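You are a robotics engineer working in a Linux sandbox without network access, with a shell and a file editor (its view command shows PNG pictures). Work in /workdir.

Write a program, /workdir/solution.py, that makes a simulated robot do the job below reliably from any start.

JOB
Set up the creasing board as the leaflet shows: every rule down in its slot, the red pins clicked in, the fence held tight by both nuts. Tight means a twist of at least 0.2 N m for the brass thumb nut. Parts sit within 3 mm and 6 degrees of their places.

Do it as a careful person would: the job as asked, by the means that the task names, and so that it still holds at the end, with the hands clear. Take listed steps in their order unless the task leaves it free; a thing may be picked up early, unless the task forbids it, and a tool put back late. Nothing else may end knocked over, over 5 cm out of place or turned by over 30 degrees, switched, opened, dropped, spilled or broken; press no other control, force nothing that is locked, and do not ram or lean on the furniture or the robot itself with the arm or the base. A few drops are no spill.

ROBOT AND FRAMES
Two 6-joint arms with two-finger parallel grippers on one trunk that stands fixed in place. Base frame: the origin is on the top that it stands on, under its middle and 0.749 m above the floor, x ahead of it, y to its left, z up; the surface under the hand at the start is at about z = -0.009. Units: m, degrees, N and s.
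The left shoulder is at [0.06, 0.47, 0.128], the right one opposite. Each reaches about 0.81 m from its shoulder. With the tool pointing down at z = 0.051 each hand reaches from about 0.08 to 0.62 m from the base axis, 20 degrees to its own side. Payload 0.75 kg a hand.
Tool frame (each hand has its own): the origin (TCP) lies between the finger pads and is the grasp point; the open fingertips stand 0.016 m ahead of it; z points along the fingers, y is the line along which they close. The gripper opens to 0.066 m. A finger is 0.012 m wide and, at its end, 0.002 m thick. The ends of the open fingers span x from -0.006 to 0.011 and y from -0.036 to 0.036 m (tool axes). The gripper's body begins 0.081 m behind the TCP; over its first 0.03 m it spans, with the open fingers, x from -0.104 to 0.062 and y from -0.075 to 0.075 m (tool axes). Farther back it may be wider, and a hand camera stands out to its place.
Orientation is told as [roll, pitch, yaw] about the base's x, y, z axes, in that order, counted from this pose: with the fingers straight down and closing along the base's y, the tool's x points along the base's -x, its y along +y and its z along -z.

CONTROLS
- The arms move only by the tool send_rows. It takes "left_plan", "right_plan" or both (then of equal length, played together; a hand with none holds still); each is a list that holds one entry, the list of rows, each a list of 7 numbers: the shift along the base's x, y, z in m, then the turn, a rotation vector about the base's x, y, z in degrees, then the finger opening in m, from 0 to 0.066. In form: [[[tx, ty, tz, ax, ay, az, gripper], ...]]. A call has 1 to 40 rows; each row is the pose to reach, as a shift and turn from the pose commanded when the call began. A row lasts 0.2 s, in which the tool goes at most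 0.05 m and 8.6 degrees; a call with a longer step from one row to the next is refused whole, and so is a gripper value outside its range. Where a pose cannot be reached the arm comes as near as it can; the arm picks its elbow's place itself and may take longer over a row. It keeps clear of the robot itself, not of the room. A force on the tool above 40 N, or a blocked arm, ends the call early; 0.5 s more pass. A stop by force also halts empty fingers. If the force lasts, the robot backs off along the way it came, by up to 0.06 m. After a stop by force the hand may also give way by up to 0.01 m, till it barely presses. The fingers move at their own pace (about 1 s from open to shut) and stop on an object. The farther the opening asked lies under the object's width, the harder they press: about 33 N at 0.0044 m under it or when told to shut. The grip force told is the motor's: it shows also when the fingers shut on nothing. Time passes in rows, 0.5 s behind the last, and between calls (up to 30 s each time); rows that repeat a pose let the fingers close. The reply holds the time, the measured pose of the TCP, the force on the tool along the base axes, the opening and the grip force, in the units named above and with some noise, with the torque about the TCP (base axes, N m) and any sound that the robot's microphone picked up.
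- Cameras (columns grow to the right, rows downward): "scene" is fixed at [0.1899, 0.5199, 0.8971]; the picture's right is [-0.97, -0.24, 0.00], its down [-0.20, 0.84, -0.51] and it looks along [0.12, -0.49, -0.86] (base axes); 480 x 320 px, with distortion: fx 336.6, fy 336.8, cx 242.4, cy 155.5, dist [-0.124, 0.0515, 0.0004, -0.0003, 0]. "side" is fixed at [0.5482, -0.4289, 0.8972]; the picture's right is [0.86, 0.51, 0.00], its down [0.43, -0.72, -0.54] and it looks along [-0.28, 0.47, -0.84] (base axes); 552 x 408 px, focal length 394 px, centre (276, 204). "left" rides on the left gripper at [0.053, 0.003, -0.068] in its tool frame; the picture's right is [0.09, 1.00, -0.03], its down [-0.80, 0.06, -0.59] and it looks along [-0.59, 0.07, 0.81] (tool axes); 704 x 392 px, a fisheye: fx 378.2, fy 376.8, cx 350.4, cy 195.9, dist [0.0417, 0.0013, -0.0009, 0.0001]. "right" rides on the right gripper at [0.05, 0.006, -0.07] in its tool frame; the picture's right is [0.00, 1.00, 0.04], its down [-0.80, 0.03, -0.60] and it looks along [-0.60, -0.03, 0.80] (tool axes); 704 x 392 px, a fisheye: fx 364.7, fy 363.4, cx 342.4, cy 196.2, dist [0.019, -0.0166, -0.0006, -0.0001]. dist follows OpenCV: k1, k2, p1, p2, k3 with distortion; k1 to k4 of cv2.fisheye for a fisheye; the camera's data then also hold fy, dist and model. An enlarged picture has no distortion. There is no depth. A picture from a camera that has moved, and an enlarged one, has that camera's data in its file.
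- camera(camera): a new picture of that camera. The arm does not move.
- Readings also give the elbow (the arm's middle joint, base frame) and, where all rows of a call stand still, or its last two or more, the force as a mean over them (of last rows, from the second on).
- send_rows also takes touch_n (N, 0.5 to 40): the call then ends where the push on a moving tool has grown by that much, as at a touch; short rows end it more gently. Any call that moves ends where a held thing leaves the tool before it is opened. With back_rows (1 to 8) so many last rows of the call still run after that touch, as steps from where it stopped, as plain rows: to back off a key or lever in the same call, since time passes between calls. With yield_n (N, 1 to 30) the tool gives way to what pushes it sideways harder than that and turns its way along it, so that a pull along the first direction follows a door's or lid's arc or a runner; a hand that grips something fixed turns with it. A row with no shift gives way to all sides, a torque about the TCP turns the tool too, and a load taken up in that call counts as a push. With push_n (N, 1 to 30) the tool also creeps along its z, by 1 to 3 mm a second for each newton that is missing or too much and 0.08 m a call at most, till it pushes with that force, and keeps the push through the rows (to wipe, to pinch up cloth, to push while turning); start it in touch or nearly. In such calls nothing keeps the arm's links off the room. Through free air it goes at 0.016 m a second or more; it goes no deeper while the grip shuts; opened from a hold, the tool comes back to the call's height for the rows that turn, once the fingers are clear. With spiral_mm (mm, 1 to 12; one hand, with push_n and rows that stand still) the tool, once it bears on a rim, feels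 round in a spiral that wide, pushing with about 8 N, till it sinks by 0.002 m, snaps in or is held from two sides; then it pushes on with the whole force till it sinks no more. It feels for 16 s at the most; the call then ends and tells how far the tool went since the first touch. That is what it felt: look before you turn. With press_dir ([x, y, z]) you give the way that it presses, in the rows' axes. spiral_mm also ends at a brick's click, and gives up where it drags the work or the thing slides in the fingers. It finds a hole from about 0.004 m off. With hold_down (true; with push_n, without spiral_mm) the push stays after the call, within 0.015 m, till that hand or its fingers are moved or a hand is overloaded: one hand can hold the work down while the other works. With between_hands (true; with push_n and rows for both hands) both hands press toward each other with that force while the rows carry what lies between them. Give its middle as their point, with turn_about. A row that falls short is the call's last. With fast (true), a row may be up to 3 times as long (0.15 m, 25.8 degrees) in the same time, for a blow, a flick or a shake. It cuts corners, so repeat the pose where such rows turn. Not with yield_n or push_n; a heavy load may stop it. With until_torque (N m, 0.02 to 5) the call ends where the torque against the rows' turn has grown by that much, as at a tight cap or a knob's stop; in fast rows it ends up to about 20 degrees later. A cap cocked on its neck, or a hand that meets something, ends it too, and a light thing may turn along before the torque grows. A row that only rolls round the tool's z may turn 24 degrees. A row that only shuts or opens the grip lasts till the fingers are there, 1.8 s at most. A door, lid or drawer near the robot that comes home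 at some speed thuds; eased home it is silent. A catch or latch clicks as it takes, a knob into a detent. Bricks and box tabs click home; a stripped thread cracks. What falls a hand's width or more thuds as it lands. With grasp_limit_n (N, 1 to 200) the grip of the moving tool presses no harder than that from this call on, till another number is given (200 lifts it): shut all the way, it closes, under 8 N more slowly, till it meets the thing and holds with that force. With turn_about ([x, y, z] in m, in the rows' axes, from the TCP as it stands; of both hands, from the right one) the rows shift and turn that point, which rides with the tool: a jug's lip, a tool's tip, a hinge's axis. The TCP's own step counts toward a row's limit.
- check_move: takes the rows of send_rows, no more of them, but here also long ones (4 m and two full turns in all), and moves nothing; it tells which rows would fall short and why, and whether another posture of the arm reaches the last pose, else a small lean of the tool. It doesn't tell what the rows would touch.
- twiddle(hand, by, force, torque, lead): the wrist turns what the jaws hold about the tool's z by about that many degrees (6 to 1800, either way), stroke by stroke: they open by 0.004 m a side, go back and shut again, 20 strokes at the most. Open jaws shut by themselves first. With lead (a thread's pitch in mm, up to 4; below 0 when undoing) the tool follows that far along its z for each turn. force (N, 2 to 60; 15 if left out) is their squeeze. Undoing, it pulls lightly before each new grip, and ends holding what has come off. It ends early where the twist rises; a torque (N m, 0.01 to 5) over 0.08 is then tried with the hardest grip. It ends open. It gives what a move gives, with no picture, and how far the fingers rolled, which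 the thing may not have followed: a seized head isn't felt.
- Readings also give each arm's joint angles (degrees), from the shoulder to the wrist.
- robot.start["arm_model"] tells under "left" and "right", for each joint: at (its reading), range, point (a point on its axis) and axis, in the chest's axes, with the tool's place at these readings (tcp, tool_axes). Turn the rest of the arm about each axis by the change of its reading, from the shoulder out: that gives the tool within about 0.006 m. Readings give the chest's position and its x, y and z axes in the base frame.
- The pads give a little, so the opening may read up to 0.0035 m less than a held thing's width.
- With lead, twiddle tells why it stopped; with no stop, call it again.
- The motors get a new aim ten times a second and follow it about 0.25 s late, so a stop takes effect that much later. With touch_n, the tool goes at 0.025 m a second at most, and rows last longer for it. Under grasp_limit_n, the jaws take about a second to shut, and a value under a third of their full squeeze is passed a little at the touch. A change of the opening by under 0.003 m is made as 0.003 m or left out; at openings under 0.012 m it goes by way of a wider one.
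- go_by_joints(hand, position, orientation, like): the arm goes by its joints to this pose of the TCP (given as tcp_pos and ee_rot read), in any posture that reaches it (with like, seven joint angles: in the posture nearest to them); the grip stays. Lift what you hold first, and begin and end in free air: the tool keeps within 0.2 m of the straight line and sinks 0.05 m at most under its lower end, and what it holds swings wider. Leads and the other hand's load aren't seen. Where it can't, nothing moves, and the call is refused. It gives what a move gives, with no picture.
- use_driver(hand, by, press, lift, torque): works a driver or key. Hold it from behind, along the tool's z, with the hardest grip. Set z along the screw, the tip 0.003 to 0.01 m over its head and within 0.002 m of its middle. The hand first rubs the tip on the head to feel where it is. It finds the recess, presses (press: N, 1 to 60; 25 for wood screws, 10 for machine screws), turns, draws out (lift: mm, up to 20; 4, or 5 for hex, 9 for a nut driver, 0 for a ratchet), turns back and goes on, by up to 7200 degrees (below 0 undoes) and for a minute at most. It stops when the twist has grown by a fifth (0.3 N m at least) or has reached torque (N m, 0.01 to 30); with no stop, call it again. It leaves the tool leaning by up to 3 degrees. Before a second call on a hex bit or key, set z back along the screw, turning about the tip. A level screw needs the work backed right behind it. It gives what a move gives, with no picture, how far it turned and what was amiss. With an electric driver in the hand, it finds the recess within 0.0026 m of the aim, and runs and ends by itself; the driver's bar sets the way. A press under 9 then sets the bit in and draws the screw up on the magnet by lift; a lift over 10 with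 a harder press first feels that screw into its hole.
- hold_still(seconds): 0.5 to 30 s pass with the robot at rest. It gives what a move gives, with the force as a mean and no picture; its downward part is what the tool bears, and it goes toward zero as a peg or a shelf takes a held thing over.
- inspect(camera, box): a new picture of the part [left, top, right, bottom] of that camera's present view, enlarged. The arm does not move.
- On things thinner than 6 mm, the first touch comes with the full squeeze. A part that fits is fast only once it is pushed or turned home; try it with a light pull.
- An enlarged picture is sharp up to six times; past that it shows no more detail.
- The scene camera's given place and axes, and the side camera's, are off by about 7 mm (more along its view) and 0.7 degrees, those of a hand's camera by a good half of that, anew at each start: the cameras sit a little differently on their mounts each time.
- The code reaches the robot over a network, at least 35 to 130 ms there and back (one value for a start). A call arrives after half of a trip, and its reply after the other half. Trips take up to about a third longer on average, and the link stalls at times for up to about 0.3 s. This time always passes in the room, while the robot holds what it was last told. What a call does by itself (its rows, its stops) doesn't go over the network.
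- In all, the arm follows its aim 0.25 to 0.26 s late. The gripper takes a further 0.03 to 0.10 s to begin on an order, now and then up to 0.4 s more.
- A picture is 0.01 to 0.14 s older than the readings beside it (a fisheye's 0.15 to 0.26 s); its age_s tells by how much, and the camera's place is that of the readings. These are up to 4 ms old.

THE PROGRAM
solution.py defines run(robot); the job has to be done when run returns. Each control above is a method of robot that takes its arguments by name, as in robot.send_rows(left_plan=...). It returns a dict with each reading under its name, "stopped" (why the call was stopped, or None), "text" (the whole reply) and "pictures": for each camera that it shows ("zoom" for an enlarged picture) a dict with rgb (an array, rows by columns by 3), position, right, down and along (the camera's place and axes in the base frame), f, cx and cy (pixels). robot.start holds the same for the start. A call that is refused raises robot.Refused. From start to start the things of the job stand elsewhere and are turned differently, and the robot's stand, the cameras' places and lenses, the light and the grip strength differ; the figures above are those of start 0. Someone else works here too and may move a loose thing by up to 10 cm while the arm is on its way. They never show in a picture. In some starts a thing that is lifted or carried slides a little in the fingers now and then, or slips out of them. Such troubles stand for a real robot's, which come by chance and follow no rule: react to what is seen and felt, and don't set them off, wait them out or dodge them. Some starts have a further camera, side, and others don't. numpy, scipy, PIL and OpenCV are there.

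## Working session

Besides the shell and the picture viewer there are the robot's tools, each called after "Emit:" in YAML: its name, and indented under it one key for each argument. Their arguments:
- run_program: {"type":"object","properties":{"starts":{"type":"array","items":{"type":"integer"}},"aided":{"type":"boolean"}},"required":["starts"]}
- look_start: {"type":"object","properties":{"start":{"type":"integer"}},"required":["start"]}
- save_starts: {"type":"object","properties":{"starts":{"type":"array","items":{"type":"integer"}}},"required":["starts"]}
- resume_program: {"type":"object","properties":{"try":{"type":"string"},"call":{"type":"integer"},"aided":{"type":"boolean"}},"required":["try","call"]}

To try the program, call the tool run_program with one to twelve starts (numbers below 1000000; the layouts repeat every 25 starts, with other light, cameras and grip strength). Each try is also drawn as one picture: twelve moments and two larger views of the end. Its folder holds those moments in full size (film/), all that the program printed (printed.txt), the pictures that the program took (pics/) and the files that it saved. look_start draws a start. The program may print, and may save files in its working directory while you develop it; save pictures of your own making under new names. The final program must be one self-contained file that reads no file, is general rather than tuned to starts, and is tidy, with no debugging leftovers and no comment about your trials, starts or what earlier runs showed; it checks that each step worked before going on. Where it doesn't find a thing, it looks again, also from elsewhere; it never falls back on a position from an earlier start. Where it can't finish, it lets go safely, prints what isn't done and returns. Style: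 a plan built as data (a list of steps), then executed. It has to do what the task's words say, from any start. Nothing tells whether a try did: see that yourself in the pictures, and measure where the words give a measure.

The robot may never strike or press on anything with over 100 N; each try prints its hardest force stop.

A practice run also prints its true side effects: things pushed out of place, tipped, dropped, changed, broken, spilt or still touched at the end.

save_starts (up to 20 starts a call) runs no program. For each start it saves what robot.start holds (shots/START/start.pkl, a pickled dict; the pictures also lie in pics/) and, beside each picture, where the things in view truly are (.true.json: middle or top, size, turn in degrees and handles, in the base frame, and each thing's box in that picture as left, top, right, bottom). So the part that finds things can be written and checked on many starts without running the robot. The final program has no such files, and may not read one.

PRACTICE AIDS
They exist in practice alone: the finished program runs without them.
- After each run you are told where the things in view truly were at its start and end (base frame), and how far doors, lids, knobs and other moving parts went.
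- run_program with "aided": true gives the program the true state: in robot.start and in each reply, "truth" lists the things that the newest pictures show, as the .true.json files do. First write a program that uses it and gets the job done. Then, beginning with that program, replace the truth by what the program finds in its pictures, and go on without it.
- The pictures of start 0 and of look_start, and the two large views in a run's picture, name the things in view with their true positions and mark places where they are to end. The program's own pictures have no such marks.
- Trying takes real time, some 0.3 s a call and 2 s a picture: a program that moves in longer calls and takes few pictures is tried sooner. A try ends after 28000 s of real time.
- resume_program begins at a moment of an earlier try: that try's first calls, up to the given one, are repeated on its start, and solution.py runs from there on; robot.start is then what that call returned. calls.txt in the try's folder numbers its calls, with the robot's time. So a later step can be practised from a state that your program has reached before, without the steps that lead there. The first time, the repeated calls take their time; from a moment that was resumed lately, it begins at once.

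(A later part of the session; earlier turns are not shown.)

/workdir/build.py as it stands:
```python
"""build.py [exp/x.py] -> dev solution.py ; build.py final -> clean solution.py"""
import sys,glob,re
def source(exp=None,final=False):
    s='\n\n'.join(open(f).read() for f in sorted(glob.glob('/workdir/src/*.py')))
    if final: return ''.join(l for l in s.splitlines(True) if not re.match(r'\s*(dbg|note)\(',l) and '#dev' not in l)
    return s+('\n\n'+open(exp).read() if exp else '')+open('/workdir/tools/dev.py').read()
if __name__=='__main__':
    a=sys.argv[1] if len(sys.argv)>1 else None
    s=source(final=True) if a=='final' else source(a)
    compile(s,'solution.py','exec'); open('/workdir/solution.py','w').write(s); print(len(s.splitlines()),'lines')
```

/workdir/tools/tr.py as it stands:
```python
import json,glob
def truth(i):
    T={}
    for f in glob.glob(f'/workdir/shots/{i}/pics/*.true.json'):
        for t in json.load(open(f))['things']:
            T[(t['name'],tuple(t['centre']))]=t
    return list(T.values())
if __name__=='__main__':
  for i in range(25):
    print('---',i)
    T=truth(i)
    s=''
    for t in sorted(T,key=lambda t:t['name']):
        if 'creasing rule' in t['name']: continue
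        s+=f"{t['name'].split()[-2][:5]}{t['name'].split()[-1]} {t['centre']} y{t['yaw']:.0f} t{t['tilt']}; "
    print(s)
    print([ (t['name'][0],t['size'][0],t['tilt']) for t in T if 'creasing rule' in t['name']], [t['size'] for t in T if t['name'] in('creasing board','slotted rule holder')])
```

```bash
cd /workdir && sed -n 420,460p src/70_handling.py; cat src/90_plan.py; cat src/60_bench.py
```

```text
        dbg('   turn', angle, felt_twist(arm), arm.width * 1000) if snug else 0  #dev
    return angle, snug


def wring(arm, centre):
    """Turns the gripped nut bit by bit until it is firm or the fingers slip, and tells the twist that it bore."""
    width, twists = arm.width, [0.0, 0.0]
    while len(twists) < 15 and min(twists[-2:]) < FIRM and arm.width < width + RIDE_UP:
        arm.nudge(difference(screwed(arm.pose, centre, 3 if twists[-1] < TIGHT else 1.5), arm.pose))
        twists.append(felt_twist(arm))
        dbg('   wring', twists[-1], arm.width * 1000, arm.aim - arm.joints, arm.force)
    return np.minimum(twists[1:], twists[:-1]).max()


def screw_tight(bench, place, pose):
    """Runs a nut down its stud, stroke by stroke, and wrings it until it has been felt to be tight at two grips."""
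    slack, snug, proofs = (bench.height_over(place, pose) - 0.0018) / PITCH * 360, False, 0
    for _ in range(60):
        pose, arm, hold, sweep = best_stroke(bench, flat(pose[:3, 3], heading(pose[:3, 0])), snug)
        grip = take_hold(bench, arm, NUT, pose, hold)
        centre = (arm.pose @ grip)[:3, 3]
        if snug:
            borne = wring(arm, centre)
            snug, proofs = borne > SNUG, proofs + (borne > TIGHT)
        else:
            turned, snug = run_down(arm, centre, sweep, slack)
            slack -= turned
        pose = arm.pose @ grip
        dbg('stroke', arm.side, NUT.holds.index(hold), sweep, slack, snug, proofs, (pose - bench.board.pose @ place.pose)[:3, 3] * 1000, arm.force)
        release(arm)
        if proofs == 2:
            return
    raise Trouble("the thumb nut does not come tight")
# ---------------------------------------------------------------------------------------- the plan

ROUNDS = 16
SEATED = 0.0025


@dataclass
class Step:
    """A step of the leaflet: the places to fill and, if it takes more than setting down, how."""
    name: str
    places: list
    fasten: object = None


PLAN = [
    Step("the long rules down in their slots", RULE_PLACES[:2]),
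    Step("the medium rules down in their slots", RULE_PLACES[2:4]),
    Step("the short rules down in their slots", RULE_PLACES[4:]),
    Step("the red pins clicked in", PIN_PLACES, click_in),
    Step("the fence on its studs", [FENCE_PLACE]),
    Step("both thumb nuts tight", NUT_PLACES, screw_tight),
]


def advance(bench, step, place):
    """Looks where the part is and does the next thing with it. True once it is seen to be home and fast."""
    if not any(arm.load for arm in bench.arms):
        pose, pictures = find(bench, place.kind)
        height = bench.height_over(place, pose)
        dbg('height', place.kind.name, height * 1000)
        if height < SEATED and (step.fasten is None or place in bench.fastened):
            return True
        if step.fasten and height < place.catch + SEATED:
            step.fasten(bench, place, pose)
            bench.fastened.append(place)
            return False
        pick(bench, place, pose, pictures)
    deliver(bench, next(arm for arm in bench.arms if arm.load))
    return False


def persist(bench, action, *arguments):
    """Repeats an action until it reports that it is through, freeing the hands after each trouble."""
    bench.setbacks = 0
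    for _ in range(ROUNDS):
        try:
            if bench.troubled:
                recover(bench)
            bench.troubled = False
            if action(bench, *arguments):
                return True
        except (Trouble, bench.robot.Refused) as trouble:
            dbg('TROUBLE', trouble)
            print(f"Setback: {trouble}")
            bench.setbacks, bench.troubled = bench.setbacks + 1, True
    return False


def carry_out(bench, step):
    """Fills a step's places, the one farthest from the holder first, so that the nearer serve as stopovers."""
    def nearness(place):
        return -norm(difference(bench.board.pose @ place.pose, bench.holder.pose)[:3])

    for place in sorted(step.places, key=nearness):
        dbg('STEP', place.kind.name)
        bench.begin_part()
        if not persist(bench, advance, step, place):
            return False
        bench.filled.append(place)
        note(filled=[(RULE_PLACES + PIN_PLACES + [FENCE_PLACE] + NUT_PLACES).index(p) for p in bench.filled])
    return True


def clear_hands(bench):
    for arm in bench.arms:
        if arm.load:
            put_down(bench, arm)
        bench.park(arm)
    return True


def run(robot):
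    bench, undone = Bench(robot), list(PLAN)
    if persist(bench, Bench.survey):
        while undone and carry_out(bench, undone[0]):
            undone.pop(0)
    persist(bench, clear_hands)
    print("Not done: " + "; ".join(step.name for step in undone) if undone else "The creasing board is set up.")
# --------------------------------------------------------------------------------------- the bench

CRUISE = 0.10
CLUTTER = 0.05
ARM_BASE = 0.128
LEAFLET_SLOPE = 1.9
LEAFLET_ZONE = grid((0.39, -0.6), (0.80, 0.7), 0.005)
SURVEY = [(0.27, 0.17, 0), (0.38, 0.20, 0), (0.24, 0.20, -165), (0.30, 0.36, 0),
          (0.30, 0.04, -80), (0.50, 0.33, 0), (0.12, 0.16, -90), (0.30, 0.40, 130)]
HAND_FLANKS = np.array([mm(0, y, z) for y, z in ((-42, 0), (42, 0), (-42, -90), (42, -90), (0, -200))])
FINGER_POINTS = corners(mm(-10, -30, -20), mm(10, 30, 10))
BODY_POINTS = np.vstack([corners(mm(x, -y, -150), mm(x, y, z)) for x, y, z in (
    (75, 22, -58), (55, 45, -70), (25, 75, -81), (-25, 75, -81), (-65, 45, -81), (-104, 25, -81), (-130, 25, -110))])


@dataclass(eq=False)
class Place:
    """Where a part sits in the board's frame.

    On its way down the part first meets the board at entry above that, and it stops at catch above
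    that until it is clicked in or screwed down. Play is the share of the usual room that it has.
    """
    kind: Kind
    pose: np.ndarray
    entry: float = 0.0
    catch: float = 0.0
    play: float = 1.0


RULE_PLACES = [Place(RULES[length], slot, 0.012) for length, slot in SLOTS]
HOLDER_PLACES = [Place(RULES[length], lifted(slot, 0.003)) for length, slot in HOLDER_SLOTS]
PIN_PLACES = [Place(PIN, shift(hole + 0.010 * Z), 0.010, 0.0055) for hole in PIN_HOLES]
FENCE_PLACE = Place(FENCE, shift(np.mean(STUDS, 0) + 0.009 * Z), STUD_HEIGHT, play=0.5)
NUT_PLACES = [Place(NUT, shift(stud + 0.025 * Z), STUD_HEIGHT - 0.018, 0.006) for stud in STUDS]


class NoView(Trouble):
    """There is no room for the hand to look at a place."""


class Bench:
    """What is known of the bench, with the means to move about over it and to look at it."""

    def __init__(self, robot):
        self.robot = robot
        self.arms = [Arm(robot, side) for side in ("left", "right")]
        self.board = Block("board", BOARD_HALF, SLOTS, board_edges)
        self.holder = Block("rule holder", HOLDER_HALF, HOLDER_SLOTS, holder_edges)
        self.holder_home = None
        self.table = 0.0
        self.leaflet_foot = np.ones(LEAFLET_ZONE.shape[1])
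        self.stock, self.filled, self.fastened = list(HOLDER_PLACES), [], []
        self.lead, self.tried = None, []
        self.setbacks, self.troubled = 0, False

    def begin_part(self):
        self.lead, self.tried = None, []
        for arm in self.arms:
            arm.sounds = ""

    def survey(self):
        """Calibrates the arms, and finds the board, the leaflet and the rule holder."""
        for arm in self.arms[::-1]:
            arm.park()
        self.board.pose = calibrate(self.arms)
        self.table = self.board.pose[2, 3] - BOARD_HEIGHT
        pictures = []
        for arm, y in zip(self.arms[::-1], (-0.12, 0.26)):
            self.travel(arm, hand([0.30, y, 0.26], 0, -18))
            pictures.append(arm.look())
            red, green, blue = self.bench_colour(pictures[-1])
            arm.balance[1] *= 1 + (BENCH_GREEN - excess(green, (red + blue) / 2)) / 48
        self.map_leaflet(pictures)
        self.locate(self.holder)
        self.orient_holder()
        note(balance=[a.balance for a in self.arms], holder_home=self.holder_home, holder=self.holder.pose)
        return True

    def bench_colour(self, picture):
        colours, seen = picture.read(cv2.blur(picture.rgb, (5, 5)), picture.project(grid((0.2, -0.5), (0.5, 0.6), 0.005) + self.table * Z))
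        colours = colours[seen]
        greenness = excess(colours[:, 1], colours[:, 0])
        return np.median(colours[greenness > np.percentile(greenness, 60)], 0)

    def orient_holder(self):
        """The holder's outline does not tell which way round it is; the long rule in its first slot does."""
        place = HOLDER_PLACES[0]
        for pose in (self.holder.pose, self.holder.pose @ turn(Z, 180)):
            slot = pose @ place.pose
            if fit_crest(self.stereo(slot, place.kind.radius), place.kind, slot) is not None:
                self.holder_home = self.holder.pose = pose
                return
        raise Trouble("the rule holder shows no long rule")

    def map_leaflet(self, pictures):
        """Finds, for each y, the x at which the foot of a standing leaflet begins."""
        paper, bare = np.zeros((2, *LEAFLET_ZONE.shape[:2]), bool)
        for picture in pictures:
            ground = chroma(*self.bench_colour(picture))[0, 0]
            found, seen = picture.read(picture.channel(chroma), picture.project(LEAFLET_ZONE + self.table * Z))
            loss = ground[0] - found[..., 0]
            bare |= seen & (loss < 2.5)
            paper |= seen & (loss > 2.5) & (found[..., 1] < ground[1] + 20)
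        paper = ndimage.binary_opening(paper & ~bare, np.ones((2, 5)))
        ahead = ndimage.uniform_filter(paper * 1.0, (21, 3), origin=(-10, 0))
        foot = np.where(paper & (ahead > 0.5), LEAFLET_ZONE[..., 0], 1.0).min(0)
        self.leaflet_foot = ndimage.minimum_filter(ndimage.grey_opening(foot, 37), 9)
        note(foot=self.leaflet_foot, stiction=[a.stiction for a in self.arms])

    def other(self, arm):
        return self.arms[arm is self.arms[0]]

    def beyond_leaflet(self, points):
        return points[..., 0] - np.interp(points[..., 1], LEAFLET_ZONE[0, :, 1], self.leaflet_foot)

    def room(self, arm, pose):
        """How far the hand at this pose keeps from the leaflet, the robot itself and what lies about."""
        load = arm.load.kind.at(arm.load.pose) if arm.load else []
        points = apply(pose, np.vstack([BODY_POINTS, FINGER_POINTS, *load]))
        heights = points[:, 2] - self.table
        trunk = norm((points[:, :2] * [1, arm.mirror]).clip(0), axis=1) - np.where(heights < 0.115, 0.062, 0.04)
        leaflet = (heights - LEAFLET_SLOPE * self.beyond_leaflet(points)) / np.hypot(1, LEAFLET_SLOPE)
        base = norm((apply(pose, HAND_FLANKS) - arm.chain.shoulder)[:, :2], axis=1) - ARM_BASE + 0.09 * HAND_FLANKS[:, 2]
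        return min(trunk.min(), leaflet.min(), heights[:len(BODY_POINTS)].min() - CLUTTER + 0.02,
                   base.min() + 1.2 * max(0, pose[2, 3] - 0.07))

    def travel(self, arm, goal, alone=True):
        """Takes the hand to the goal over everything on the bench and round the leaflet and the trunk."""
        if alone:
            self.park(self.other(arm))
        start, end = arm.joints, arm.joints_for(goal)
        here, there = arm.pose[:3, 3], goal[:3, 3]
        legs = int(max(norm((there - here)[:2]) / 0.1, abs(end - start).max() / 25) + 0.85)
        refuge = np.array([0.24, 0.18 * arm.mirror, max(here[2], there[2], 0.2)])
        way = []
        for share in np.linspace(0, 1, legs + 1) if legs else ():
            pose = arm.tool_at(start + share * (end - start))
            pose[:3, 3] = np.maximum(here + share * (there - here), [-1, -1, self.table + CRUISE])
            for _ in range(30):
                if arm.reaches(pose, -4) and self.room(arm, pose) > 0.02:
                    way.append(pose)
                    break
                pose[:3, 3] += 0.006 * unit(refuge - pose[:3, 3])
        arm.move(*way, goal)

    def park(self, arm):
        if not arm.parked:
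            self.travel(arm, hand(PARKING * [1, arm.mirror, 1], -20 * arm.mirror, 5), alone=False)
            arm.park()

    def vantage(self, arm, target, distance, sidestep=0 * X):
        """A pose from which, and from a sidestep to either side of which, the camera sees the target.

        After a setback it looks from another side.
        """
        bearing, liked = heading(target - arm.chain.shoulder), (0, 90, -90)[self.setbacks % 3]
        options = [(abs(lean) + abs(yaw - liked) / 6, hand(target, bearing + yaw, lean) @ shift([-0.025, 0, -distance]))
                   for yaw in range(-150, 151, 30) for lean in (0, -8, 8, -16, 16, -24, 24, -32, 32, -40)]
        for _, pose in sorted(options, key=first):
            ends = [shift(side * sidestep) @ pose for side in (-1, 1)]
            if all(arm.reaches(end, 2) and self.room(arm, end) > 0.025 for end in ends):
                return pose
        raise NoView(f"the {arm.side} camera cannot get a view")

    def nearest_arm(self, point):
        """The arm to look at a point with; one that is already out is preferred."""
        return min(self.arms, key=lambda arm: max(norm(point - arm.chain.shoulder), 0.62) + 0.01 * arm.parked)

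    def look_from(self, arm, pose, target=None, size=None):
        if not arm.load and arm.opening < OPEN:
            arm.grip(OPEN)
        self.travel(arm, pose)
        return arm.look(target, size)

    def stereo(self, pose, radius):
        """Two pictures of what lies within the radius of a pose, from either side of its x axis."""
        point, sidestep = pose[:3, 3], 0.045 * turn(Z, heading(pose[:3, 0]))[:3, 1]
        arm = self.nearest_arm(point)
        middle = self.vantage(arm, point, 0.09 + radius, sidestep)
        return [self.look_from(arm, shift(side * sidestep) @ middle, point, 0.04 + 1.4 * radius) for side in (-1, 1)]

    def wide_views(self, arm):
        """Pictures of the whole bench, one at a time, beginning with this arm's side."""
        for arm in (arm, self.other(arm)):
            for x, y, yaw in SURVEY:
                pose = hand([x, y * arm.mirror, 0.26], yaw * arm.mirror, 5)
                if arm.reaches(pose) and self.room(arm, pose) > 0.025:
                    yield self.look_from(arm, pose)

    def fit_block(self, block, picture, guess, leeway, reaches):
        if block is self.board:
            solids = [solid for place in self.filled for solid in place.kind.at(guess @ place.pose)]
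        else:
            solids = [self.board.top()]
        return fit_edges([picture.without(solids)], woodiness, block.edges, guess, leeway, reaches)

    def track(self, block, picture):
        """Brings a block's pose up to date from a picture; false if it is no longer about there."""
        fit = self.fit_block(block, picture, block.pose, spread(3, 0.3, 0.05, 1), (12, 7, 4, 2.5))
        if block is self.holder and fit.support < 0.85 and self.rediscover(block, picture):
            return True
        dbg('track', block.name, fit.matched, fit.support, six(difference(fit.pose, block.pose)))
        if fit.support < 0.7 or fit.matched < 15:
            return False
        block.pose = flat(fit.pose[:3, 3], heading(fit.pose[:3, 0]))
        note(**{block.name.split()[-1]: block.pose})
        return True

    def rediscover(self, block, picture):
        height = self.table + (BOARD_HEIGHT if block is self.board else HOLDER_HEIGHT)
        guess = match_wooden(picture.without([] if block is self.board else [self.board.top()]), height, block.half, block.slots)
        if block.pose is not None and guess[:3, 0] @ block.pose[:3, 0] < 0:
            guess = guess @ turn(Z, 180)
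        fit = self.fit_block(block, picture, guess, spread(10, 0.3, 0.05, 4), (18, 12, 8, 5, 3, 2.5))
        dbg('rediscover', block.name, fit.matched, fit.support, fit.pose[:3, 3] * 1000, heading(fit.pose[:3, 0]))
        if fit.support < 0.65 or fit.matched < 35:
            return False
        block.pose = flat(fit.pose[:3, 3], heading(fit.pose[:3, 0]))
        return True

    def locate(self, block, arm=None):
        """Looks where the block is now: first where it was, then all over the bench."""
        wide_views, radius = self.wide_views(arm or self.arms[0]), norm(block.half)
        for _ in range(4):
            if block.pose is not None:
                middle = block.pose[:3, 3]
                viewer = arm or self.nearest_arm(middle)
                picture = self.look_from(viewer, self.vantage(viewer, middle, 1.1 * radius), middle, radius + 0.04)
                if self.track(block, picture):
                    return
                if self.rediscover(block, picture):
                    continue
            if not any(self.rediscover(block, picture) for picture in wide_views):
                break
        raise Trouble(f"the {block.name} is not to be found")

    def height_over(self, place, pose):
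        """How far a part at this pose stands over its seat; infinite if it is not at the place at all."""
        seat, points = self.board.pose @ place.pose, np.vstack(place.kind.solids)
        local = max((inv(seat) @ pose @ symmetry for symmetry in place.kind.symmetries), key=np.trace)
        gaps = apply(local, points) - points
        return gaps[:, 2].max() if norm(gaps[:, :2], axis=1).max() < 0.006 else np.inf

    def remember(self, pose):
        """Keeps where the part in work was last, counted from the board, which may get shifted."""
        self.lead = inv(self.board.pose) @ pose


# ----------------------------------------------------------------------------------- finding parts

def at_rest(bench, kind, pose):
    """Takes the small errors out of the pose of a part that lies or stands on a level surface."""
    axes = np.vstack([np.eye(3), -np.eye(3)] + [symmetry[:3, 1] for symmetry in kind.symmetries])
    up = max(axes @ pose[:3, :3].T, key=lambda axis: axis[2])
    level = twist(np.r_[0, 0, 0, np.degrees(np.cross(up, Z))]) @ pose
    level[:3, 3] = pose[:3, 3]
    if abs(np.vstack(kind.at(level)) - np.vstack(kind.at(pose))).max() > 0.002:
        return pose
    gap = kind.gap_below(level, bench.table)
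    return lifted(level, -gap) if -0.003 < gap < 0.002 else level


def is_installed(bench, kind, eye, ray):
    """Whether a line of sight meets a part of this kind that is in its place already."""
    return any(norm(np.cross((bench.board.pose @ place.pose)[:3, 3] - eye, ray)) < 0.012
               for place in bench.filled if place.kind is kind)


def base_distance(bench, pose):
    return min(norm((pose[:3, 3] - arm.chain.shoulder)[:2]) for arm in bench.arms)


def leads(bench, picture, kind):
    """The rough poses at which a wide picture shows something of the part's colour and size."""
    def on_bench(pixel):
        ray = picture.ray(pixel)
        return picture.eye + ray * (bench.table + 0.012 - picture.eye[2]) / min(ray[2], -0.01)

    mask = np.uint8((picture.channel(kind.shade) > 1.2 * kind.least_shade) & (picture.hidden == 0))
    outlines, _ = cv2.findContours(cv2.morphologyEx(mask, cv2.MORPH_OPEN, np.ones((3, 3))), cv2.RETR_EXTERNAL, cv2.CHAIN_APPROX_NONE)
    found = []
    for outline in outlines:
        along, middle = cv2.fitLine(outline, cv2.DIST_L2, 0, 0.01, 0.01).reshape(2, 2)
        ray, point = picture.ray(middle), on_bench(middle)
        pose = flat(point, heading(on_bench(middle + along) - point))
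        within_reach = 0.11 < base_distance(bench, pose) < 0.75 and bench.beyond_leaflet(point) < 0.03
        if ray[2] > -0.5 or not within_reach or is_installed(bench, kind, picture.eye, ray):
            continue
        expected = np.count_nonzero(picture.silhouette(np.vstack(kind.at(pose @ kind.rests[0]))))
        misfit = abs(np.log((cv2.contourArea(outline) + len(outline) / 2) / (expected + 1)))
        if misfit < 0.9:
            found.append((misfit, pose))
    dbg('leads', kind.name, [(round(float(m), 2), p[:3, 3] * 1000) for m, p in found])
    return [pose for _, pose in sorted(found, key=first)]


def slots(block, places, kind):
    return [block.pose @ place.pose for place in places if place.kind is kind]


def free_slots(bench, kind):
    return slots(bench.board, [place for place in RULE_PLACES if place not in bench.filled], kind)


def identify(bench, kind, lead):
    """Looks closely at a lead, and gives the pose of the loose part there with the pictures, or None."""
    point = lead[:3, 3]
    if kind.period < 180:
        lead = flat(point, heading(point - bench.nearest_arm(point).chain.shoulder))
    try:
        pictures = bench.stereo(lead, kind.radius)
    except NoView:
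        return None
    for slot in free_slots(bench, kind) + slots(bench.holder, HOLDER_PLACES, kind):
        pose = fit_crest(pictures, kind, slot) if norm(slot[:3, 3] - point) < 0.025 else None
        if pose is not None:
            return pose, []
    pose = pose_from_stereo(pictures, kind, point, bench.table)
    if pose is None or is_installed(bench, kind, pose[:3, 3], Z):
        return None
    bench.remember(pose)
    return at_rest(bench, kind, pose), pictures


def whereabouts(bench, kind):
    """The leads to follow for a loose part: where it was last, in the holder, and all over the bench."""
    arm, stock = bench.arms[1], []
    if bench.lead is not None:
        bench.locate(bench.board)
        lead, bench.lead = bench.board.pose @ bench.lead, None
        yield lead
        arm = bench.nearest_arm(lead[:3, 3])
    if kind in RULES.values():
        bench.locate(bench.holder)
        stock = sorted(slots(bench.holder, bench.stock, kind), key=lambda slot: base_distance(bench, slot))
        if len(stock) >= len(free_slots(bench, kind)):
            yield from stock
        yield from slots(bench.holder, [place for place in HOLDER_PLACES if place not in bench.stock], kind)
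        yield from free_slots(bench, kind)
    refuted = []
    for picture in bench.wide_views(arm):
        for lead in leads(bench, picture, kind):
            if sum(norm(lead[:3, 3] - point) < 0.02 for point in refuted) < 2:
                yield lead
                refuted.append(lead[:3, 3])
    yield from stock


def find(bench, kind):
    """The pose of a part of this kind that is not yet done with, and pictures of its surroundings."""
    for lead in whereabouts(bench, kind):
        sighting = identify(bench, kind, lead)
        if sighting:
            return sighting
    raise Trouble(f"no loose {kind.name} is to be seen")
```

```bash
cd /workdir && cat src/45_parts.py; cat tools/_d.py tools/offline.py
```

```text
# --------------------------------------------------------------------------------- the loose parts

UPRIGHT, ON_SIDE, ON_HEAD = np.eye(4), turn(X, 90), turn(X, 180)
SURFACES = mm(0, 16, 18, 36)


def polygon(radius, z, sides=20, x=0):
    """The corners of a level, regular polygon with a side towards y; measures in millimetres."""
    angles = (np.arange(sides) + 0.5) * 2 * np.pi / sides
    return MM * np.c_[x + radius * np.sin(angles), radius * np.cos(angles), np.full(sides, z)]


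def rectangle(half_x, half_y, z):
    return np.array([mm(x * half_x, y * half_y, z) for x, y in ((1, 1), (-1, 1), (-1, -1), (1, -1))])


def loop_edges(loop):
    return np.vstack([segment(start, end, unit(loop.mean(0) - (start + end) / 2), int(np.sqrt(norm(end - start) / 0.0007)))
                      for start, end in zip(loop, np.roll(loop, -1, 0))])


@dataclass(eq=False)
class Hold:
    """A way to hold a part: the tool's pose in the part's frame, and how awkward that is.

    Only a hold from above can set a part upright. Any other lists its takes: the holds by which
    the other hand can take the part over.
    """
    tool: np.ndarray
    width: float
    cost: float
    takes: tuple


def holds(pads, width, leans, cost=0.0, takes=()):
    """The holds that have the middle of the finger pads at this pose and lean about the closing line."""
    return [Hold(pads @ turn(Y, lean) @ shift(-PAD), width * MM, cost, takes) for lean in leans]


@dataclass(eq=False)
class Kind:
    """A kind of part. Its frame stands upright in the middle of its bulk, as the part is to end."""
    name: str
    solids: list
    rims: list
    shade: object
    least_shade: float
    period: int
    flips: list
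    rests: list
    holds: list

    def __post_init__(self):
        self.radius = norm(np.vstack(self.solids), axis=1).max()
        self.half = np.vstack(self.solids).max(0)
        self.symmetries = [turn(Z, yaw) @ flip for flip in self.flips for yaw in range(0, 360, self.period)]

    def at(self, pose):
        return [apply(pose, solid) for solid in self.solids]

    def gap_below(self, pose, table):
        """How far the part's foot is over the nearest of the heights at which things rest."""
        return min(apply(pose, np.vstack(self.rims))[:, 2].min() - table - SURFACES, key=abs)

    def edges(self, eye):
        """The silhouette, and the rims of the end face that is turned to the eye."""
        ahead = unit(-eye)
        axes = np.linalg.svd(ahead[None])[2][1:]

        def flatten(points):
            return np.float32(1000 * (points - eye) @ axes.T / ((points - eye) @ ahead)[:, None])

        loops = [solid[cv2.convexHull(flatten(solid), returnPoints=False)[:, 0]] for solid in self.solids]
        edges = np.vstack([loop_edges(loop) for loop in loops])
        inside = [[cv2.pointPolygonTest(hull, point, True) for point in flatten(edges[:, :3])] for hull in map(flatten, loops)]
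        rims = [loop_edges(rim) for rim in self.rims if (eye[2] - rim[0, 2]) * np.sign(rim[0, 2]) > 0.2 * norm(eye)]
        return np.vstack([edges[np.max(inside, 0) < 0.1]] + rims)

    def mask(self, picture, pose):
        return np.any([picture.silhouette(solid) for solid in self.at(pose)], 0) & (picture.hidden == 0)


LEANS = (0, -8, 8, -15, 15, -22, 22, -30, 30)
SLIGHT_LEANS = (0, -10, 10)
HANDS_APART = 24


def bar_holds(length, width, height, top_grip, side_grip, offsets):
    """The holds of a bar that stands or lies on its side; the grips are the pads' heights over its middle."""
    ways = [way for x in offsets for way in holds(hand(mm(x, 0, top_grip), 0), width, LEANS, abs(x))]
    for x in np.unique(np.minimum([HANDS_APART, 38, 54], length / 2 - 5)):
        takes = [take for yaw in (0, 180) for take in holds(hand(mm(min(x - HANDS_APART, 0), 0, top_grip), yaw), width, LEANS)]
        for yaw in (0, 180):
            ways += holds(ON_SIDE @ hand(mm(x, 0, side_grip), yaw), height, SLIGHT_LEANS, x / 4, takes)
    return ways


def knob_holds(width, top_grip, side_grip, bottom_grip):
    """The holds of a round part that stands, lies or is upside down; the grips are places along its axis."""
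    def from_above(yaw):
        return holds(turn(Z, yaw) @ hand(top_grip, 0), width, LEANS)

    def from_side(yaw):
        pads, takes = flat(side_grip, yaw) @ turn(Y, 90), from_above(yaw - 90) + from_above(yaw + 90)
        return [way for roll in (0, 180) for way in holds(pads @ hand(0 * X, roll), width, SLIGHT_LEANS, takes=takes)]

    from_below = holds(shift(bottom_grip), width, SLIGHT_LEANS, takes=from_side(-90) + from_side(90))
    return from_above(0) + from_side(0) + from_below


def rule_kind(name, length):
    rims = [rectangle(length / 2 / MM, 1, z) for z in (12, -12)]
    ways = bar_holds(length / MM, 2, 24, 6.5, 2, [0])
    rests = [ON_SIDE, turn(Y, heading([length, 0.02])) @ ON_SIDE, turn(X, 55)]
    return Kind(name, [np.vstack(rims)], rims, greyness, 15, 180, [UPRIGHT, ON_HEAD], rests, ways)


def pin_kind():
    rims = [polygon(6.9, 9.3), polygon(7, -10)]
    head = np.vstack(rims + [polygon(6.2, 10)])
    shank = np.vstack([polygon(3, -10, 12), polygon(3, -17.5, 12), polygon(1.8, -20, 12)])
    ways = knob_holds(14, mm(0, 0, 3.5), mm(0, 0, -5), mm(0, 0, -6))
    return Kind("red pin", [head, shank], rims, redness, 20, 15, [UPRIGHT], [UPRIGHT, ON_SIDE], ways)


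def nut_kind():
    disc, boss = [polygon(13.5, z, 12) for z in (7, -3)], [polygon(6.5, z) for z in (-3, -7)]
    rims = disc + boss[1:] + [polygon(3.35, z, 12) for z in (7, -7)]
    ways = knob_holds(26, mm(-3, 0, 1.5), mm(0, 0, 1), mm(0, 0, 1.5))
    return Kind("thumb nut", [np.vstack(disc), np.vstack(boss)], rims, brassiness, 30, 30, [UPRIGHT], [UPRIGHT, ON_HEAD, ON_SIDE], ways)


def fence_kind():
    rims = [rectangle(100, 12, z) for z in (9, -9)] + [polygon(4.4, z, 12, x) for x in (-60, 60) for z in (9, -9)]
    ways = bar_holds(200, 24, 18, 1, 3, (0, -20, 20, -40, 40))
    rests = [turn(Y, slope) @ rest for slope in (0, 8) for rest in (UPRIGHT, ON_SIDE)]
    return Kind("fence", [np.vstack(rims[:2])], rims, blueness, 17, 180, [UPRIGHT, ON_HEAD], rests, ways)


RULES = {LONG: rule_kind("long rule", LONG), MEDIUM: rule_kind("medium rule", MEDIUM), SHORT: rule_kind("short rule", SHORT)}
PIN, NUT, FENCE = pin_kind(), nut_kind(), fence_kind()


def fit_part(pictures, model, guess, leeway):
    """Fits a part near a guess and, if that fits poorly, also farther from it."""
    def attempt(leeway):
        return fit_edges(pictures, any_colour, model, guess, leeway, (5, 4, 4), likeliest(pictures, model, guess, leeway))

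    near = attempt(leeway)
    far = attempt(3.5 * leeway) if near.support < 0.7 else near
    return far if far.support > near.support + 0.1 else near


def blob_at(picture, kind, point):
    """The mask of the patch of the part's colour that lies nearest to a point, or None."""
    shade = picture.channel(kind.shade) * (picture.hidden == 0)
    scale = picture.focal / norm(point - picture.eye)
    shade = cv2.GaussianBlur(shade, (0, 0), 0.0003 * scale)
    near = picture.silhouette(point + polygon(kind.radius / MM + 8, 0)) > 0
    if near.sum() < 50:
        return None
    low, high = np.percentile(shade[near], [25, 96])
    mask = np.uint8(shade > max((max(low, 0) + high) / 2, 0.8 * kind.least_shade))
    brush = cv2.getStructuringElement(cv2.MORPH_ELLIPSE, (int(0.004 * scale) | 1,) * 2)
    count, labels = cv2.connectedComponents(cv2.morphologyEx(mask, cv2.MORPH_OPEN, brush))
    share = np.bincount(labels[near], minlength=count)[1:]
    return labels == 1 + share.argmax() if share.size and share.max() > (0.007 * scale) ** 2 else None


def middle_of(pictures, masks):
    """The point at which the lines of sight through the masks' middles come nearest."""
    rays = [picture.ray(np.argwhere(mask).mean(0)[::-1]) for picture, mask in zip(pictures, masks)]
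    across = [np.eye(3) - np.outer(ray, ray) for ray in rays]
    return np.linalg.solve(sum(across), sum(plane @ picture.eye for plane, picture in zip(across, pictures)))


def pose_from_stereo(pictures, kind, point, table):
    """The pose of the coloured part that two pictures show near a point, or None."""
    blobs = [blob_at(picture, kind, point) for picture in pictures]
    if any(blob is None for blob in blobs):
        return None

    def overlap(pose):
        masks = [kind.mask(picture, pose) for picture in pictures]
        return np.mean([np.count_nonzero(mask & blob) / np.count_nonzero(mask | blob) for mask, blob in zip(masks, blobs)])

    def score(fit):
        return overlap(fit.pose) + fit.support - 0.2 * (-0.007 < kind.gap_below(fit.pose, table) < -0.0022)

    middle, fits = middle_of(pictures, blobs), []
    for rest in kind.rests:
        period = kind.period if abs(rest[2, 2]) > 0.999 else 360
        guess = max((flat(middle, yaw) @ rest for yaw in range(0, period, 6)), key=overlap)
        for _ in range(4):
            masks = [kind.mask(picture, guess) for picture in pictures]
            if all(mask.any() for mask in masks):
                guess = shift(middle - middle_of(pictures, masks)) @ guess
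        swing = np.degrees(0.003 / kind.radius)
        leeway = np.r_[MM + 0.04 * kind.half, np.minimum(swing, [3, 3, 9])]
        fits.append(fit_part(pictures, kind.edges, guess, leeway))
    scores = [score(fit) - 0.05 * rank for rank, fit in enumerate(fits)]
    best = fits[np.argmax(scores)]
    dbg('stereo', kind.name, np.array(scores), best.support, best.pose[:3, 3] * 1000, 'tilt', tilt(best.pose))
    return best.pose if overlap(best.pose) > 0.68 and max(scores) > 1.15 else None


def fit_crest(pictures, kind, pose):
    """The pose of the rule that stands, perhaps askew, in a slot, or None. Its top edge shows grey on the wood."""
    half, _, top = kind.half
    images = [cv2.GaussianBlur(picture.channel(steeliness), (0, 0), 1.2) for picture in pictures]

    def ridge(x, y, low_end, high_end):
        z = top + (low_end + high_end + (high_end - low_end) * x / half) / 2
        lines = np.stack(np.broadcast_arrays(x, y, z), -1).reshape(-1, len(x), 3)
        ridges = []
        for picture, image in zip(pictures, images):
            values, seen = zip(*(picture.read(image, picture.project(apply(pose, lines + mm(0, side, 0)))) for side in (0, -4, 4)))
            ridges.append((values[0] - np.maximum(values[1], values[2])) * np.all(seen, 0))
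        return (np.min(ridges, 0) + 0.2 * np.mean(ridges, 0)).clip(0)

    heights = np.arange(-3, 15, 0.75) * MM
    lines = np.array(list(itertools.product(np.arange(-3, 3.1, 0.4) * MM, heights, heights)))
    line = lines[ridge(np.linspace(-0.85, 0.85, 24) * half, *lines.T[..., None]).mean(1).argmax()]
    x = np.arange(-half - 0.005, half + 0.005, 0.0002)
    profile = ridge(x, *line)[0]
    level = np.percentile(profile[abs(x) < half], 35)
    slides = np.arange(-4, 4.01, 0.1) * MM
    covered = np.clip((half - abs(x - slides[:, None])) / 0.0015, -1, 1)
    slide = slides[(covered @ (profile.clip(0, level) - level / 2)).argmax()]
    ends = np.where(line[1:] > 0.004, line[1:] + MM, 0)
    dbg('crest', kind.name, level, slide * 1000, line * 1000) if level > 3 else 0  #dev
    if level < 6.5:
        return None
    return pose @ shift([slide, 0, top + ends.mean()]) @ turn(Y, heading([2 * half, ends[0] - ends[1]])) @ shift(-top * Z)
"""feasibility after drops"""
from offline import *
bad=[]; n=0
for i in map(int,sys.argv[1:]):
    rng=np.random.default_rng(i); b,T=make(i); t0=time.time()
    hc=np.mean([t['centre'] for t in T if 'rule' in t['name']],0); line=[]
    for name,places,rests in (('long creasing rule',RULE_PLACES[:2],[ON_SIDE]*2),('medium creasing rule',RULE_PLACES[2:4],[ON_SIDE]*2),('short creasing rule',RULE_PLACES[4:],[ON_SIDE]),('red side pin',PIN_PLACES,[ON_SIDE,ON_SIDE,ON_HEAD]),('blue fence bar',[FENCE_PLACE],[UPRIGHT,ON_SIDE]*2),('brass thumb nut',NUT_PLACES,[UPRIGHT,ON_HEAD,ON_SIDE])):
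        things=[t for t in T if t['name']==name]
        for place,t in zip(sorted(places,key=lambda p:-norm((b.board.pose@p.pose)[:3,3]-hc)),things):
            for rest in rests:
                a,c=np.array(t['centre']),(b.board.pose@place.pose)[:3,3]; p=a+(c-a)*np.clip(rng.uniform(-.2,1.3),0,1)+rng.normal(size=3)*0.025; p[2]=0
                P=flat(p,rng.uniform(0,360))@rest
                P=lifted(P,b.table+0.018*(b.board.distance(p[None])<0)-np.vstack(place.kind.at(P))[:,2].min())
                r=route(b,place,P); n+=1
                if r[-2:].isupper(): line.append(f'{name[:6]} t{tilt(P):.0f} {(p[:2]*1000).round()} {r}')
            b.filled.append(place)
    print(i,round(time.time()-t0),' | '.join(line),flush=True)
print(n)
"""offline.py starts..: planner on the true layouts"""
import sys; sys.path.insert(0,'/workdir/tools')
import rp
from rp import *
from tr import truth
rp.ECHO=False
def make(i):
    T=truth(i); S=pickle.load(open(f'/workdir/shots/{i}/start.pkl','rb')); b=Bench(type('R',(),dict(start=S)))
    B=[t for t in T if t['name']=='creasing board']
    if not B: return None,T
    b.table=B[0]['foot_top_z'][0]; b.board.pose=flat([*B[0]['centre'][:2],b.table+0.018],B[0]['yaw'])
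    return b,T
def route(b,place,pose):
    s=''
    for _ in range(4):
        try: g,arm,hold,target=next_leg(b,place,pose,[])
        except Trouble as e: return s+'FAIL'
        s+=f'{arm.side[0]}{rp._LINES[-1].split()[2][:-3]}'
        while hold.takes and best_seat(b,arm,hold,target)[0]==np.inf:
            arm.load=Load(target,hold,inv(hold.tool))
            try: o,hold=meeting(b,arm)
            except Exception: return s+'NOMEET'
            finally: arm.load=None
            arm=b.other(arm); s+='h'
        if target is place: return s
        pose=b.board.pose@target.pose; s+='>'
        if place.kind is PIN and tilt(pose)<60: pose=lifted(pose@turn(Y,50),-0.008)
    return s+'LOOP'
if __name__=='__main__':
  for i in map(int,sys.argv[1:]):
    b,T=make(i); t0=time.time()
    if b is None: print(i,'no board'); continue
    out=[]
    for name,places in (('long creasing rule',RULE_PLACES[:2]),('medium creasing rule',RULE_PLACES[2:4]),('short creasing rule',RULE_PLACES[4:]),('red side pin',PIN_PLACES),('blue fence bar',[FENCE_PLACE]),('brass thumb nut',NUT_PLACES)):
        things=[t for t in T if t['name']==name]; H=[t for t in T if 'rule' in t['name']]; hc=np.mean([t['centre'] for t in H],0) if H else mm(300,350,0)
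        for place,t in zip(sorted(places,key=lambda p:-norm((b.board.pose@p.pose)[:3,3]-hc)),things):
            P=flat(t['centre'],t['yaw'])@turn(X,90 if t['tilt']==90 else 0)
            d=base_distance(b,P)
            if d<0.186: P=shift((0.186-d)*unit((P[:3,3]-b.arms[0].chain.shoulder)*[1,1,0]))@P
            out.append(route(b,place,P))
            if place.kind is NUT:
                _,a,h,sw=best_stroke(b,b.board.pose@place.pose); out[-1]+=f'[{a.side[0]}{LEANS[NUT.holds.index(h)]}:{sw}]'
            b.filled.append(place)
        out.append('|')
    print(i,' '.join(out),round(time.time()-t0),flush=True)
```

```bash
cd /workdir && python3 build.py && cd tools && sed -i 's/rng=np.random.default_rng(i); b,T=make(i); t0=time.time()/rng=np.random.default_rng(i); b,T=make(i); t0=time.time()\n    if b is None or not any("rule" in t["name"] for t in T): continue/' _d.py && sed -i 's/best_stroke(b,b.board.pose@place.pose)/best_stroke(b,b.board.pose@place.pose,False)/' offline.py && (timeout 570 python3 _d.py 3 4 5 6 7 8 9 10 11 12 15 16 17 18 19 20 21 22 23 24 > /tmp/d.txt 2>&1 &) ; timeout 500 python3 offline.py $(seq 0 24) 2>&1 | tail -30; sleep 100; cat /tmp/d.txt
```

```text
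1984 lines
0 l17 l1 | l51 l1 | l33>r8 l25 l1 l1 | r30h r30h | r25 | r1[r0:300] r41>l17[l-15:90] | 3
1 l1 l1 | l3 l1 | l28 l2 l1 l1 | r30h r30h | r37>l8 | r22[r-22:90] r25>l0[l0:285] | 3
2 no board
3 l2 l2 | l0 l1 | l0 l1 l0 l1 | r30h r30h | r1 | r0[r0:210] r0[r0:300] | 3
4 l1 l1 | l1 l1 | l0 l1 l1 l1 | r30h r30h | r31>l1 | l3[l0:300] l9[l0:300] | 3
5 l6 l1 | l25>r0 l1 | l26>r0 l1 l3 l1 | r54>l30h r21 | r9 | r0[r0:285] r0[r0:300] | 3
6 l1 l1 | l1 l1 | l1 l10 l1 l1 | r30h r30h | l32 | l27[l-15:90] r24>l0[l0:300] | 3
7 l1 l1 | l2 l1 | l1 l2 l10 l1 | r30h r31h | r53>l1 | r34>l10[l0:300] r24>l0[l0:300] | 3
8 l1 l1 | l2 l1 | l2 l1 l4 l1 | r30h r30h | l4 | l20[l0:300] r31>l0[l0:300] | 3
9 l1 l1 | l2 l1 | l2 l2 l9 l1 | r30h r30h | l32 | r23[l0:300] r24>l0[l0:285] | 3
10 l1 l1 | l11 l1 | l39 l2 l7 l1 | r30h r30h | r59>l22 | r30[r-30:90] r34>l0[l0:300] | 3
11 l1 l1 | l1 l1 | l1 l5 l1 l1 | r30h r30h | r44>l1 | r36>l12[l0:300] r24>l0[l0:300] | 3
12 l1 l1 | l2 l1 | l1 l9 l7 l1 | r30h r30h | l44 | r22[l0:300] r24>l0[l0:300] | 3
13 l1 l1 | l2 l1 | l2 l2 l8 l1 | r30h r35h | l9 | r0[r0:210] r24>l0[l0:300] | 3
14 no board
15 l1 l1 | l8 l1 | l37 l2 l1 l1 | r30h r30h | r67 | r26[r-22:75] l25[l0:300] | 3
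16 l1 l1 | l1 l1 | l1 l1 l1 l1 | r30h r30h | r48>l1 | l16[l0:300] r58>l0[l0:300] | 3
17 l1 l1 | l1 l1 | l2 l1 l1 l1 | r30h r30h | l5 | l7[l0:300] r41>l0[l0:300] | 3
18 l1 l1 | l2 l1 | l2 l1 l2 l1 | r30h r30h | r39>l1 | r22[l0:300] r24>l0[l0:300] | 3
19 l2 l1 | l1 l2 | l1 l1 l9 l7 | r30h l53 | r1 | r12[l0:300] r0[l0:300] | 2
20 l0 l0 | l1 l1 | l1 l9 l1 l1 | r30h r30h | r25>l0 | r22[l0:300] r24>l0[l0:300] | 3
21 l1 l1 | l2 l1 | l29 l8 l3 l1 | r30h r30h | r66>l19 | l36[l-30:90] r31>l7[l0:300] | 3
22 l1 l1 | l1 l1 | l1 l1 l1 l1 | r30h r73>r30h | r46>l1 | r31>l7[l0:300] r24>l0[l0:300] | 4
23 l1 l1 | l1 l1 | l1 l1 l1 l8 | r30h r30h | l2 | l13[l0:300] l4[l0:300] | 2
24 l1 l1 | l1 l1 | l1 l21 l1 l1 | r30h r30h | r53>l5 | l23[l-22:90] r28>l4[l0:300] | 3
3 16 
4 15 
5 18 
6 19 
7 20 
8 16 
9 22 
10 17 
11 17 
```

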